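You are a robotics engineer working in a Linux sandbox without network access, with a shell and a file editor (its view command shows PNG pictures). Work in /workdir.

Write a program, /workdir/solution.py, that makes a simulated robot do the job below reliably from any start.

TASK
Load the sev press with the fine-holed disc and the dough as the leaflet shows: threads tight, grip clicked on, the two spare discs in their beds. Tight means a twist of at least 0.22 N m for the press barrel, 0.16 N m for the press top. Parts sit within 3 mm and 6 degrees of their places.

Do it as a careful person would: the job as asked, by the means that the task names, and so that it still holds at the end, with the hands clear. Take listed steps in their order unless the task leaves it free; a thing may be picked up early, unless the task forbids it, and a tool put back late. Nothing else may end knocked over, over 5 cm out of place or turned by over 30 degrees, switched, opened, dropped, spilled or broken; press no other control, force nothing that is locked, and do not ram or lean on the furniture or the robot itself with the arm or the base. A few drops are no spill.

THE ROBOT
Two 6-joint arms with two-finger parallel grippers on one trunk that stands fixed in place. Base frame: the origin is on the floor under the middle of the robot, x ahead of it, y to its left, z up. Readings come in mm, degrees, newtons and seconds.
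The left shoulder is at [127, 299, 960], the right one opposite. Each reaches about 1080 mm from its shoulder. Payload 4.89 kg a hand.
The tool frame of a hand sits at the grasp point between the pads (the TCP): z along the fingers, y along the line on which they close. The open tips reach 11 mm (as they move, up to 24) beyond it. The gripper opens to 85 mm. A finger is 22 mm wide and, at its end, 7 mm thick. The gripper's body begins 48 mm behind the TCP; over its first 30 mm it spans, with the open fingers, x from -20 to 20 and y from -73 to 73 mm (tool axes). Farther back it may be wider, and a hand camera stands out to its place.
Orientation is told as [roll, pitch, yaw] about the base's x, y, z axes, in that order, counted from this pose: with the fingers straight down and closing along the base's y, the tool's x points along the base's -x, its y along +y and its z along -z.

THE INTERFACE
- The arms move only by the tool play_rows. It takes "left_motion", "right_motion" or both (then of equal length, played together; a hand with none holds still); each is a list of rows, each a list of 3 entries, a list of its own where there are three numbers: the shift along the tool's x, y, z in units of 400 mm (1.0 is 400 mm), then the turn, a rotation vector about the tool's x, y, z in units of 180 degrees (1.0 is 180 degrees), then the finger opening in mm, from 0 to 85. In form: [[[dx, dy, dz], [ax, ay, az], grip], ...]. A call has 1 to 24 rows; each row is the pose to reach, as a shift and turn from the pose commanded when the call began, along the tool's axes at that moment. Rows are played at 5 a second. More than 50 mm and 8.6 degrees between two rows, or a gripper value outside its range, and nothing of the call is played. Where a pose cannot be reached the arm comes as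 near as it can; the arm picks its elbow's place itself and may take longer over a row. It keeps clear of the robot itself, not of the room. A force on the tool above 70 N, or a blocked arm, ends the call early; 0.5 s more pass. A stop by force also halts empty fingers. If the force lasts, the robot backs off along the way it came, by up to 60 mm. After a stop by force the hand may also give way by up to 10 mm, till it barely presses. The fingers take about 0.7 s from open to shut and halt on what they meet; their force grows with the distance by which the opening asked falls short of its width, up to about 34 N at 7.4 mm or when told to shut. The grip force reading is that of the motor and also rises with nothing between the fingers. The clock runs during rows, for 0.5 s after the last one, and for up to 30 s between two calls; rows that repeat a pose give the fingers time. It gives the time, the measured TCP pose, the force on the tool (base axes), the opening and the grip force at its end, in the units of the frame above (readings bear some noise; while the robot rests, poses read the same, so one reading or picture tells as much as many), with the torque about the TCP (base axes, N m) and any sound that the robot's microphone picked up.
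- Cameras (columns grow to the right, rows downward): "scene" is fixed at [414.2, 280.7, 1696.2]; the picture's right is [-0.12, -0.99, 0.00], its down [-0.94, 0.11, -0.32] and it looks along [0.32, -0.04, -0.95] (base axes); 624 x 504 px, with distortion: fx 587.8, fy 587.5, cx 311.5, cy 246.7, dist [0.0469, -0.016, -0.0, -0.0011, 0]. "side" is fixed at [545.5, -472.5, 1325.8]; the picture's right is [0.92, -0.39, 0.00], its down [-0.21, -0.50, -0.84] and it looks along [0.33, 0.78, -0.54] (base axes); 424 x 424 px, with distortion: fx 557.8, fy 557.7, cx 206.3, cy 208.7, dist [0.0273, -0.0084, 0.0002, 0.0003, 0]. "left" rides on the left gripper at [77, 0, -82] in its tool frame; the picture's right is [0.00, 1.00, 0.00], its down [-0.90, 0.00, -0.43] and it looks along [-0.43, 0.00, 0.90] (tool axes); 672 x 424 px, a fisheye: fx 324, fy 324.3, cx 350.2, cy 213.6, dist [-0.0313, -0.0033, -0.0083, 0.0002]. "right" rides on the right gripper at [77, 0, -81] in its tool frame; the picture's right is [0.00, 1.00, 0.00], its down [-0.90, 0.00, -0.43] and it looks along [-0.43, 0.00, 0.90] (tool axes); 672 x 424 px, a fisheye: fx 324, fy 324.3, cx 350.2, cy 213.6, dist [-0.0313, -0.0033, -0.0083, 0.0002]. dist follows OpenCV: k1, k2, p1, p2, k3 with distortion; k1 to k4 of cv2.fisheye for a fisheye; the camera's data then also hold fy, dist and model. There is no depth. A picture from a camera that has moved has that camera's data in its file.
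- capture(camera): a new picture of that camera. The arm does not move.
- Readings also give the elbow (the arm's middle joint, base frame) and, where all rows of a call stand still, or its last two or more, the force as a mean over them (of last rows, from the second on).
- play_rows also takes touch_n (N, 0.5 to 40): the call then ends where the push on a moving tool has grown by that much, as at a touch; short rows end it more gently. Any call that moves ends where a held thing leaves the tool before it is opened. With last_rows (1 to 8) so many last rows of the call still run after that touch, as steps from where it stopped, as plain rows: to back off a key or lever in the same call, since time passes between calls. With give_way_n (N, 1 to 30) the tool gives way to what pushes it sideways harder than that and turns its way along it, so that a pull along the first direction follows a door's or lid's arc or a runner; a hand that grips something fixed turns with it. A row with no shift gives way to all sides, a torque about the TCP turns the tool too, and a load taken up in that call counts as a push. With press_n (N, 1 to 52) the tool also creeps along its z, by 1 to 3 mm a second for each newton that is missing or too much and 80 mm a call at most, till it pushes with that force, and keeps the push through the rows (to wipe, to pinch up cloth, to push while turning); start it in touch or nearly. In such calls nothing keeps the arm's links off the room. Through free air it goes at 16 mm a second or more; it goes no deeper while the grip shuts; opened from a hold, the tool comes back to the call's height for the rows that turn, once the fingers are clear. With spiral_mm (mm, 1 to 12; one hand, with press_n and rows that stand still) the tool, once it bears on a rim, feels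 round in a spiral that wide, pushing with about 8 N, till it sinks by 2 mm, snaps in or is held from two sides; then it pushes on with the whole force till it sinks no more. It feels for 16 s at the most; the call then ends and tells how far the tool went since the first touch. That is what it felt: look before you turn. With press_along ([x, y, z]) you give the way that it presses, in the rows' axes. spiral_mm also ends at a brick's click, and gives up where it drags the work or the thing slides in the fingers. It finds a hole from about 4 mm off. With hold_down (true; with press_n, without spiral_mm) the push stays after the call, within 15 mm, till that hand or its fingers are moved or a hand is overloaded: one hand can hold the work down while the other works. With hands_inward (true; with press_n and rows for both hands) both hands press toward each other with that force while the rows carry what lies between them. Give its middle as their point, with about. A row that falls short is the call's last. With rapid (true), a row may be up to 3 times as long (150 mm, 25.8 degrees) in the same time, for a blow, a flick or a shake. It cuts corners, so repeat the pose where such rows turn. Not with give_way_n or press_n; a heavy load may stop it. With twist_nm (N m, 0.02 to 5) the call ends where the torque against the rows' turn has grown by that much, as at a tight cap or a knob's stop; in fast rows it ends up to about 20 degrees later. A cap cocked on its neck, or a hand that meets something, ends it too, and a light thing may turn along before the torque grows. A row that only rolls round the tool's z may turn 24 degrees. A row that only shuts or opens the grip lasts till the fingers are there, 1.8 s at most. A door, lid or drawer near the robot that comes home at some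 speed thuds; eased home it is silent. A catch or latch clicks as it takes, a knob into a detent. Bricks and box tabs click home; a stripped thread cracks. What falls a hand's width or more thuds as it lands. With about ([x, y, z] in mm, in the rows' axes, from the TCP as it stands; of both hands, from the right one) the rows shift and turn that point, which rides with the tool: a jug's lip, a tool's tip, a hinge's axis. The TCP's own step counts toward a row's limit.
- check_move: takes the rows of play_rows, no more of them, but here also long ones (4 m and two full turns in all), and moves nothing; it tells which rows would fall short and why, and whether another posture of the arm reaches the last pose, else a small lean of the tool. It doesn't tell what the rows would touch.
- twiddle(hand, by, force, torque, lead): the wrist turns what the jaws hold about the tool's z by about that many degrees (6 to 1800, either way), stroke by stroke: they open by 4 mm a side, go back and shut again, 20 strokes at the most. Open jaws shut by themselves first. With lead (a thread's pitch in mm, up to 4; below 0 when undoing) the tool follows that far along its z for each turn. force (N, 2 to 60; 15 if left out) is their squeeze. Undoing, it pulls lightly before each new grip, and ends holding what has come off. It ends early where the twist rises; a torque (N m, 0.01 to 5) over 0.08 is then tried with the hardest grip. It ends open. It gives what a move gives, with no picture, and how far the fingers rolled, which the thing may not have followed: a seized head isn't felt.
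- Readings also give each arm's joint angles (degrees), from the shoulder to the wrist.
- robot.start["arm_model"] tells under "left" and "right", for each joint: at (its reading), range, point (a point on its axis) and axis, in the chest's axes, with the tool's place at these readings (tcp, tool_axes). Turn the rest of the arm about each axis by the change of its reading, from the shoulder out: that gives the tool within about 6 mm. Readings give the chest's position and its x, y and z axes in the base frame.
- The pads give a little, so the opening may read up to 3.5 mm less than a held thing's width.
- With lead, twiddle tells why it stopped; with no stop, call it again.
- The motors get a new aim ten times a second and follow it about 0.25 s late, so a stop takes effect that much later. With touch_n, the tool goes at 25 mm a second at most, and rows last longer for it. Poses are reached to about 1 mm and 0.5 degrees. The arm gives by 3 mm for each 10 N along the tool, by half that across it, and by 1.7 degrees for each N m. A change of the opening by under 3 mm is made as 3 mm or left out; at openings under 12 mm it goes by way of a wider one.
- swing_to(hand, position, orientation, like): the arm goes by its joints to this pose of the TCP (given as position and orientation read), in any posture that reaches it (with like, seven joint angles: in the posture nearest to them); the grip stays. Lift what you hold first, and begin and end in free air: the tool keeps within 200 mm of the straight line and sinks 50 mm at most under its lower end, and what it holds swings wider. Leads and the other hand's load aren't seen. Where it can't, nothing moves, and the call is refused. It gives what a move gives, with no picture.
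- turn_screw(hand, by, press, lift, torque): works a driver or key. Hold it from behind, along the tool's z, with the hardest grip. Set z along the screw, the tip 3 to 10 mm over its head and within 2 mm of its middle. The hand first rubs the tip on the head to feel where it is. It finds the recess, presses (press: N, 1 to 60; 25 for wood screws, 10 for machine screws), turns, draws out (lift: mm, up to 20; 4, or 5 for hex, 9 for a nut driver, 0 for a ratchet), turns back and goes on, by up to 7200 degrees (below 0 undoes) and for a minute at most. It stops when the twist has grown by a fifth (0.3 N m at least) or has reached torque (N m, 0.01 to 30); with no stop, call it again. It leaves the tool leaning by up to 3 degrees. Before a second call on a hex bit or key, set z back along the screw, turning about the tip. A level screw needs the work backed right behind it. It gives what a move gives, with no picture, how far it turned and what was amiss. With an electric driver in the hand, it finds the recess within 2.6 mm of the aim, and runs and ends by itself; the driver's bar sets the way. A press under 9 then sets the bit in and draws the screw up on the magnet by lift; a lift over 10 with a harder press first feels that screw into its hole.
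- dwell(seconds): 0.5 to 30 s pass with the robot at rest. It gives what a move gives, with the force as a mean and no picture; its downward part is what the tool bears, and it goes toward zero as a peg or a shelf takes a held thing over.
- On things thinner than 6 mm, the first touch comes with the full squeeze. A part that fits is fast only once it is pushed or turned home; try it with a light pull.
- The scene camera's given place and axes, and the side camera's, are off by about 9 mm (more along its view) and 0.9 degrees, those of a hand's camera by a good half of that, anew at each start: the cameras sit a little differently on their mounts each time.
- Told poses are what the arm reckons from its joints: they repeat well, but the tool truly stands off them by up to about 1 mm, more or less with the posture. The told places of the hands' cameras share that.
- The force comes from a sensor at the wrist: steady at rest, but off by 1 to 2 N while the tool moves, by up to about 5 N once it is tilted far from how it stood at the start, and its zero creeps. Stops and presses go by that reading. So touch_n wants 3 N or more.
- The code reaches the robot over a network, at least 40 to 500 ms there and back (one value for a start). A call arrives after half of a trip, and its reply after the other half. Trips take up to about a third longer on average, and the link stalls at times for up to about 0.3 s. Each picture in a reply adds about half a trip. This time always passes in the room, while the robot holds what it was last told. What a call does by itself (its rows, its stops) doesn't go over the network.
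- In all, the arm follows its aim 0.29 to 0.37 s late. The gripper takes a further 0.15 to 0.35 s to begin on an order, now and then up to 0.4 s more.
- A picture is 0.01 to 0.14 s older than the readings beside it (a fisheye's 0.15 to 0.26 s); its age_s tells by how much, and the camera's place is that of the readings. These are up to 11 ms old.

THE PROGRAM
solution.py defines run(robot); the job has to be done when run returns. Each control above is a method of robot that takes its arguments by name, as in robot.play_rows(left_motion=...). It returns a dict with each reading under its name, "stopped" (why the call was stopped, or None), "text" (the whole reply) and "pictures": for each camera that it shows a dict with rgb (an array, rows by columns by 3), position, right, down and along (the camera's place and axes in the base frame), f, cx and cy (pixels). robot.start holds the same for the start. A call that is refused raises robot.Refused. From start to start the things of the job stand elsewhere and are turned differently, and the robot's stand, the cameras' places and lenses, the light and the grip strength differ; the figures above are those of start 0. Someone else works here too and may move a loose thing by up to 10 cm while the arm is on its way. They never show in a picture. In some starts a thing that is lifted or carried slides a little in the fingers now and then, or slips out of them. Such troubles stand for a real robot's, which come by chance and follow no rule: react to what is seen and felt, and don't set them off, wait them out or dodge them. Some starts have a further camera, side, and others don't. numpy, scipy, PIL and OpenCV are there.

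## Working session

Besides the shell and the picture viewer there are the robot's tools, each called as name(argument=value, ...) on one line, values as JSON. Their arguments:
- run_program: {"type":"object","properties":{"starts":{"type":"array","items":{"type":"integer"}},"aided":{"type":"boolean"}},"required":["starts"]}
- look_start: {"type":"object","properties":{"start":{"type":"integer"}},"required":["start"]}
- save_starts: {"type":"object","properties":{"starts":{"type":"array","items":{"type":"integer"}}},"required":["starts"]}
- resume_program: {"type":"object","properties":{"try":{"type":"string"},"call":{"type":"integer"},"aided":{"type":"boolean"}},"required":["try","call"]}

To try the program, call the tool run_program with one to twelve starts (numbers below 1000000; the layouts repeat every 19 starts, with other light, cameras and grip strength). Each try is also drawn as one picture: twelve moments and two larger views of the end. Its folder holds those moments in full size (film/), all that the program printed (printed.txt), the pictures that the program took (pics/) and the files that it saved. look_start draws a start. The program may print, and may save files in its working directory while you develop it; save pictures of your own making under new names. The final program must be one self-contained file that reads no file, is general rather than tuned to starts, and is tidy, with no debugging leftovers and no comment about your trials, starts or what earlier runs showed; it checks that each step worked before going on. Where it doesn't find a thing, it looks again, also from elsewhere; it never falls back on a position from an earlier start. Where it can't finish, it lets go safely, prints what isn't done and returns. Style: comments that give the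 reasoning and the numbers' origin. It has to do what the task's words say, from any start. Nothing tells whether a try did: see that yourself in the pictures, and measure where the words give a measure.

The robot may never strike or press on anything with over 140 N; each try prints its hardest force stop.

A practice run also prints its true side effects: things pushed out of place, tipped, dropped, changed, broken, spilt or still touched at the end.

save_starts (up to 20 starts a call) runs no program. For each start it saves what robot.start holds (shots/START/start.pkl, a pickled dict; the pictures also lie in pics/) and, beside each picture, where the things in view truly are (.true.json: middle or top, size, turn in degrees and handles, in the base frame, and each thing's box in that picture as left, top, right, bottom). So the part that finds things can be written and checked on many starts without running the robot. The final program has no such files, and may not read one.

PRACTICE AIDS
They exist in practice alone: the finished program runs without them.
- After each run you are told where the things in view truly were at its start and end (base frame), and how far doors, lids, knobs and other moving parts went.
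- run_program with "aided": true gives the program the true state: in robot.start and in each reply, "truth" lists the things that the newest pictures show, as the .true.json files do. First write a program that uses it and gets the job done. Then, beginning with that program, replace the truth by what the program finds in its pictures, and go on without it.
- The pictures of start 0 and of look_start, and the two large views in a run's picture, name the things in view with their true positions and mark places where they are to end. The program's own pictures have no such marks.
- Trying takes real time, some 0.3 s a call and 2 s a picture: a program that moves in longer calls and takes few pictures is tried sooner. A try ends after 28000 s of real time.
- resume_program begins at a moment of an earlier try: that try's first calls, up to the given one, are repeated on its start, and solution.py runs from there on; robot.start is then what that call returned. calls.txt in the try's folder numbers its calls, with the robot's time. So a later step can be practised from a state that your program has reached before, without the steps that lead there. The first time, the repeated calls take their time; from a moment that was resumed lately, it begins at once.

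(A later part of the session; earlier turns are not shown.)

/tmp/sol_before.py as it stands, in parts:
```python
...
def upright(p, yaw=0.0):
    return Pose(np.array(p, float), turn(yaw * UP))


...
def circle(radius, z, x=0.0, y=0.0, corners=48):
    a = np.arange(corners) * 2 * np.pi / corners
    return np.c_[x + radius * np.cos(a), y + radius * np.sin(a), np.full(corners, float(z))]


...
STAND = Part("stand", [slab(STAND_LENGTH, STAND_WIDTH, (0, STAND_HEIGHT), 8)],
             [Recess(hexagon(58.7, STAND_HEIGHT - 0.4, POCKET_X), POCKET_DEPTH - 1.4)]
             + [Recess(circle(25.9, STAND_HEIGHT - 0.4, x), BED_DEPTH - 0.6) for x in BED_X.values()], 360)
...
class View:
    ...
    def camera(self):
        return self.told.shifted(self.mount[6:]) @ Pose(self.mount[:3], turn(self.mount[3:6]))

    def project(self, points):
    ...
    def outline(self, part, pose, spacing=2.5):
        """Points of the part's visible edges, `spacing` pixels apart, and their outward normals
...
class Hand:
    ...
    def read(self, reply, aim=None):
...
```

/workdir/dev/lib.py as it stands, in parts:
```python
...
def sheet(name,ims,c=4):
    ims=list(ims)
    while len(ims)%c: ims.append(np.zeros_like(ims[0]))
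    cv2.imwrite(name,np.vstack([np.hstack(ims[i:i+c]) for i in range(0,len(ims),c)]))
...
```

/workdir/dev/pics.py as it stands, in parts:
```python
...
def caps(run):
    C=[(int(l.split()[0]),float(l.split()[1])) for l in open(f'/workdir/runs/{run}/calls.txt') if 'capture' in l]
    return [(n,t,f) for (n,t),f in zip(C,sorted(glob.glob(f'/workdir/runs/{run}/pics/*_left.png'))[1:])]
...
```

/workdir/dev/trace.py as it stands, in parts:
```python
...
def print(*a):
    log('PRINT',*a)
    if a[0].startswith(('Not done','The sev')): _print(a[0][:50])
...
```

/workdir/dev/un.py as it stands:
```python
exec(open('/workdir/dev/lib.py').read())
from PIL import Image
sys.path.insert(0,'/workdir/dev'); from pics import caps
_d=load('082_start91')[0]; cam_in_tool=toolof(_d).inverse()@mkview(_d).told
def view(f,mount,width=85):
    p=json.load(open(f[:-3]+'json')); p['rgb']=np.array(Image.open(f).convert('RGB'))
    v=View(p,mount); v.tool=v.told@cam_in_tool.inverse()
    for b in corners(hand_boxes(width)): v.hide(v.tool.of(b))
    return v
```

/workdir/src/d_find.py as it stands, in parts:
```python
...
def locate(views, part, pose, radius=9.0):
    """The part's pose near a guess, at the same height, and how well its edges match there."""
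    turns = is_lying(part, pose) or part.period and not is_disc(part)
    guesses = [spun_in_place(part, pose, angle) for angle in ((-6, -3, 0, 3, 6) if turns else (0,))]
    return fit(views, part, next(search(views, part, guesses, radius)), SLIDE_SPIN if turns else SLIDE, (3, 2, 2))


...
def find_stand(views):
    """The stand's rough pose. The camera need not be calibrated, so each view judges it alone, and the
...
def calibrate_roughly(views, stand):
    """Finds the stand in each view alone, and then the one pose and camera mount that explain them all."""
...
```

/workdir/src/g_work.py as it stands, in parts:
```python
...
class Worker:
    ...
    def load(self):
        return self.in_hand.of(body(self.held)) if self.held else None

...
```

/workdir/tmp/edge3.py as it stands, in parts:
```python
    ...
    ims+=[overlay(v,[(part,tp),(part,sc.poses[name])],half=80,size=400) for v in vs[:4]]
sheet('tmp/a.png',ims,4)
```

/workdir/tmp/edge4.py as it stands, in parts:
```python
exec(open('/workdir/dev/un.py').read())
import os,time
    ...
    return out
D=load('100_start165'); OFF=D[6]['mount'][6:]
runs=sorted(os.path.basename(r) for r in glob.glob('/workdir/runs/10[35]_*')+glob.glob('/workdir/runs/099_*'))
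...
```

View /workdir/runs/106_start202/film.png

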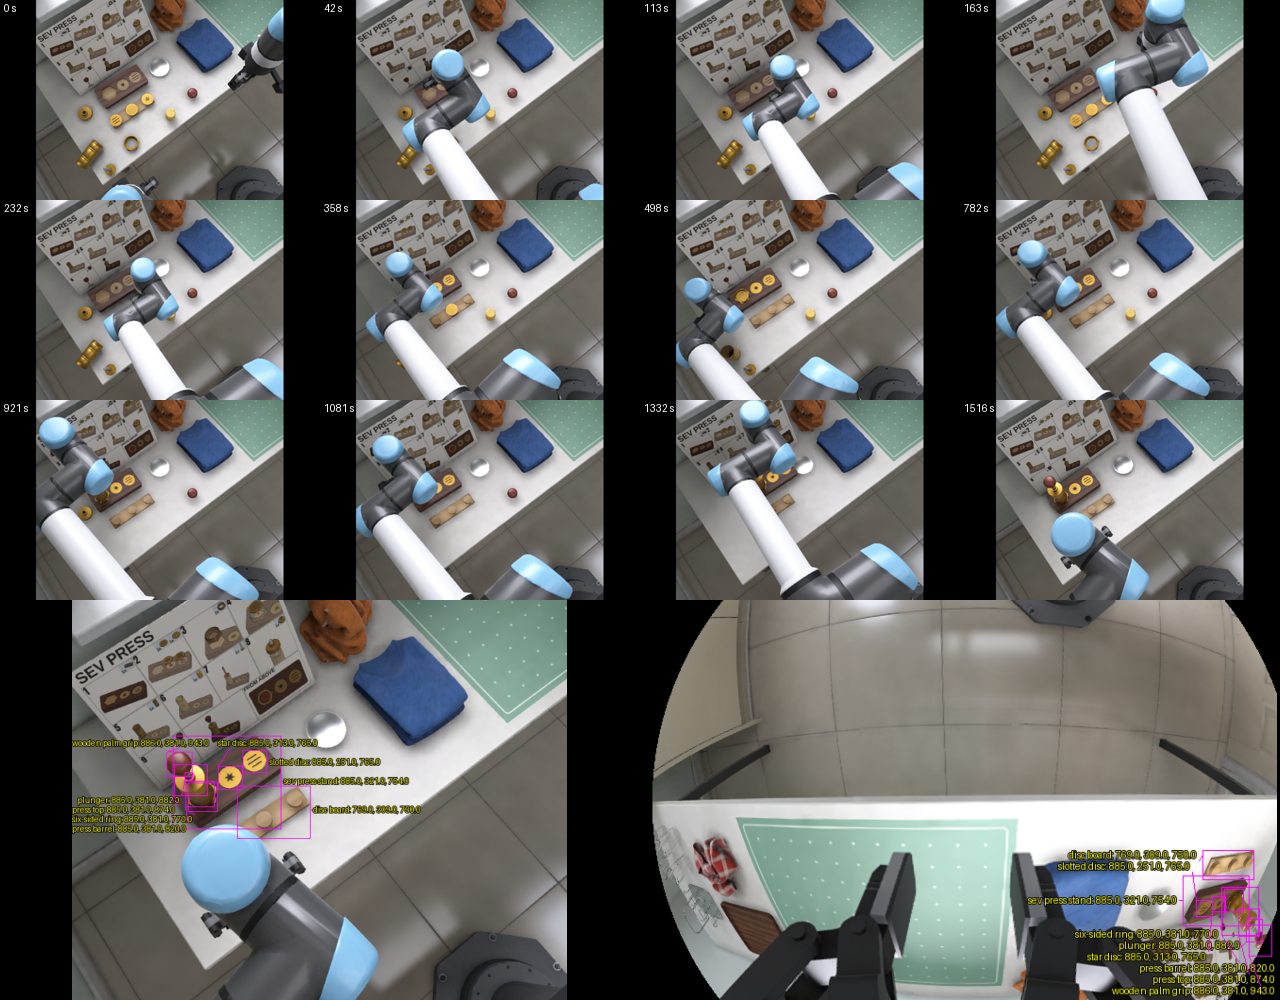

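```bash
cd /workdir && cat > tmp/v202.py <<'EOF'
exec(open('/workdir/dev/un.py').read())
run='106_start202'
D=load('100_start165'); OFF=D[6]['mount'][6:]
C=caps(run); mount=np.zeros(9); mount[6:]=OFF
vs=[view(f,mount) for n,t,f in C[:7]]
stand,m=calibrate_roughly(vs,find_stand(vs[:4])); print(stand.p,stand.yaw,m)
ims=[]
new=upright((885,321,stand.p[2]),stand.yaw+3)
for n,t,f in C:
    if 31<=n<=58:
        v=view(f,mount)
        print(n,t,v.camera.p,'old',round(locate([v],STAND,stand,4)[1],2),'new',round(locate([v],STAND,new,6)[1],2))
        im=cv2.imread(f)[::-1,::-1].copy()
        for u in v.project(v.outline(STAND,stand,4)[0]):
            cv2.circle(im,(int(671-u[0]),int(423-u[1])),1,(255,0,0),-1)
        cv2.putText(im,f'{n} {t}s',(10,30),0,1,(0,0,255),2); ims.append(im)
sheet('tmp/a.png',ims[:4],2)
EOF
python3 tmp/v202.py
python3 - <<'EOF'
from PIL import Image
import glob
ims=[Image.open(f).crop((72,600,568,1000)).resize((372,300)) for f in sorted(glob.glob('/workdir/runs/106_*/film.png'))]
S=Image.new('RGB',(372*4,900))
for i,im in enumerate(ims): S.paste(im,(372*(i%4),300*(i//4)))
S.save('/workdir/tmp/b.png')
EOF
```

```text
[879.21 281.   740.16] -92.6397921433153 0.9089068825910931
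31 91.7 [876.31 207.66 896.13] old 0.97 new 0.31
39 114.1 [691.87 231.5  876.15] old 0.27 new 0.85
48 133.1 [805.28 280.14 882.54] old 0.29 new 0.4
51 138.6 [692.71 231.91 873.43] old 0.2 new 0.3
58 156.4 [ 624.84  401.29 1112.24] old 0.5 new 0.96
```

View /workdir/tmp/a.png

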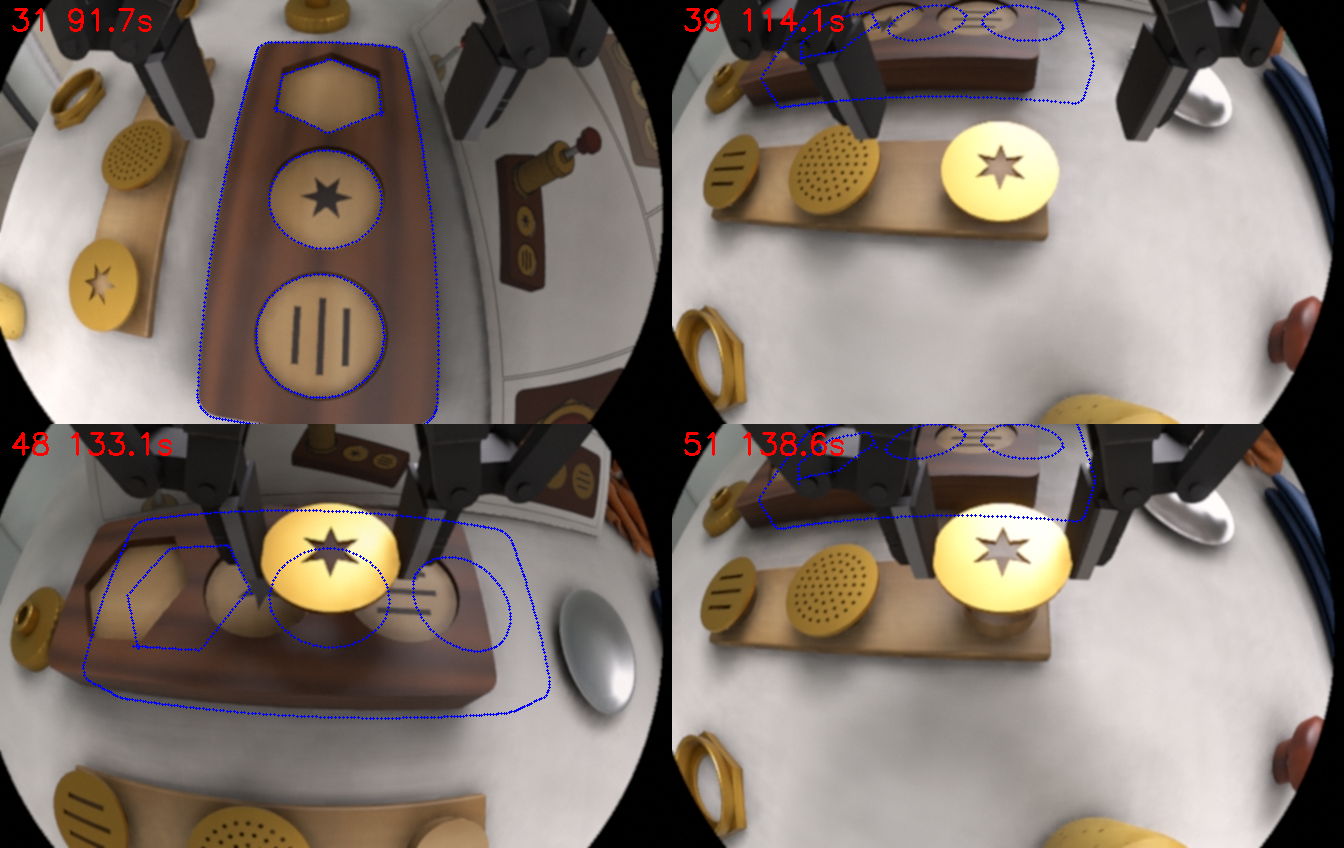

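View /workdir/tmp/b.png

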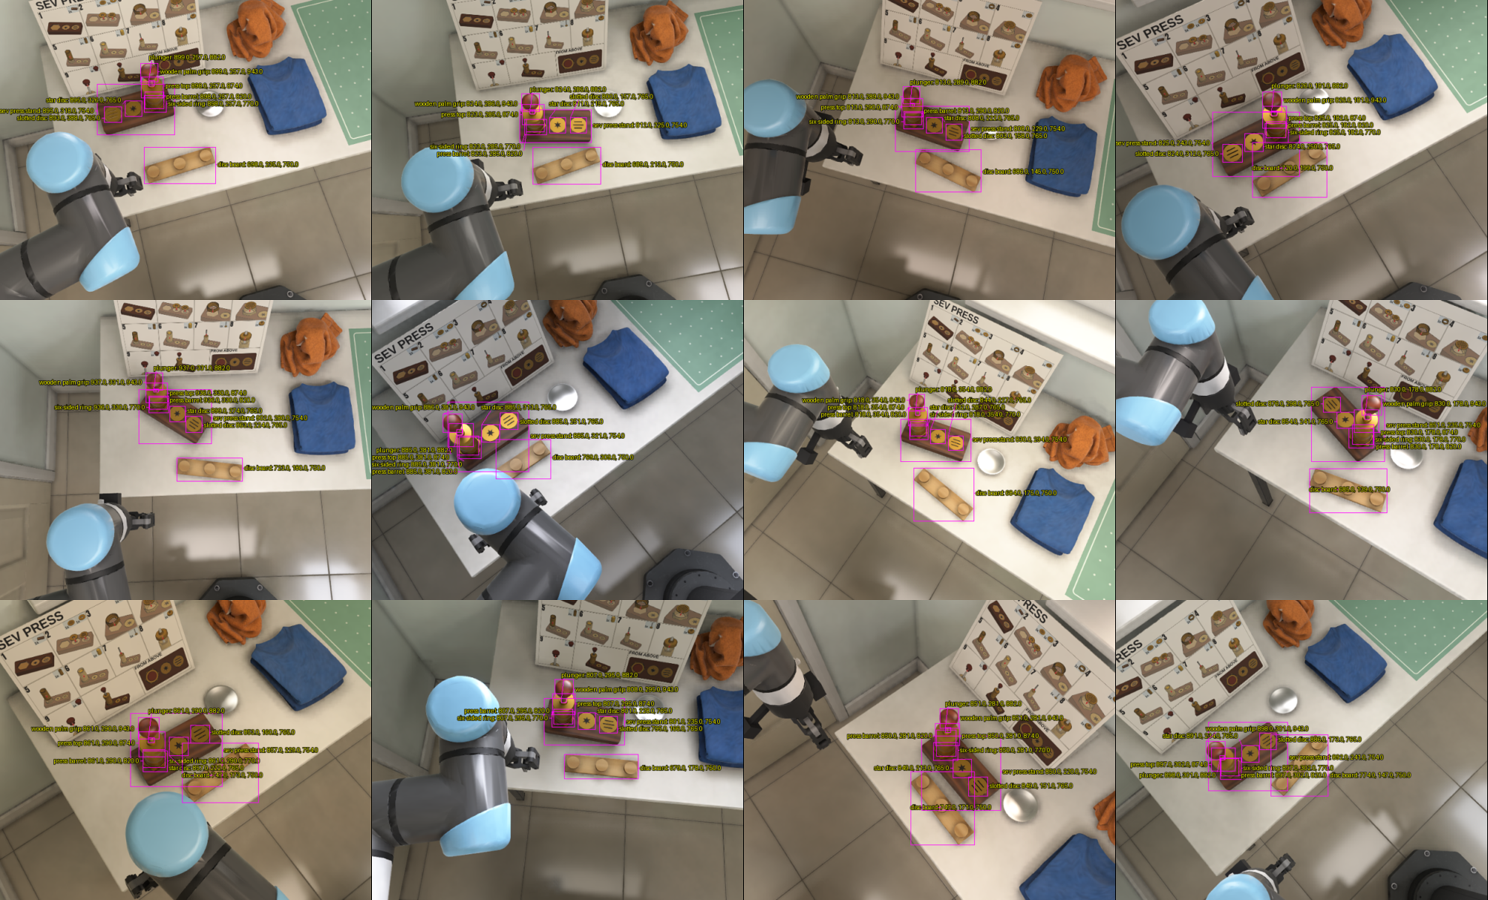

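```bash
cd /workdir && cmp solution.py runs/106_start208/solution.py && echo same-as-tried; python3 -m py_compile solution.py && awk 'length>120' solution.py; grep -n -i -E "\bopen\(|pickle|imread|imwrite|truth|debug|TODO|trial run|start [0-9]|earlier run|layout" solution.py; grep -n "print(" solution.py; sed -n 1,40p solution.py
```

```text
same-as-tried
1913:            print(f"{name}: {trouble}")
1938:    print("Not done: " + "; ".join(step.name for step in steps) if steps else "The sev press is loaded.")
"""Loads the sev press as its leaflet shows.

The left hand calibrates its camera on the stand, finds every part by fitting the part's shape to the
edges in its pictures, and looks again before each grasp and after each step. The right hand only
holds the plunger's rod while the grip is clicked on.
Lengths are in mm, angles in degrees, forces in N, all in the base frame unless said otherwise.
"""
import contextlib
import copy
import functools
import itertools
from collections import namedtuple

import cv2
import numpy as np
from scipy import ndimage
from scipy.optimize import least_squares
from scipy.spatial import cKDTree
from scipy.spatial.transform import Rotation


class Trouble(Exception):
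    """A step did not go as planned."""


class NoRoom(Trouble):
    """No grasp is free and within reach."""

    def __init__(self, part):
        super().__init__(f"there is no room to take the {part.name}")
        self.part = part


class StandMoved(Trouble):
    """The stand has to be found again."""


# ---------------------------------------------------------------- poses

UP = np.array([0.0, 0.0, 1.0])
```

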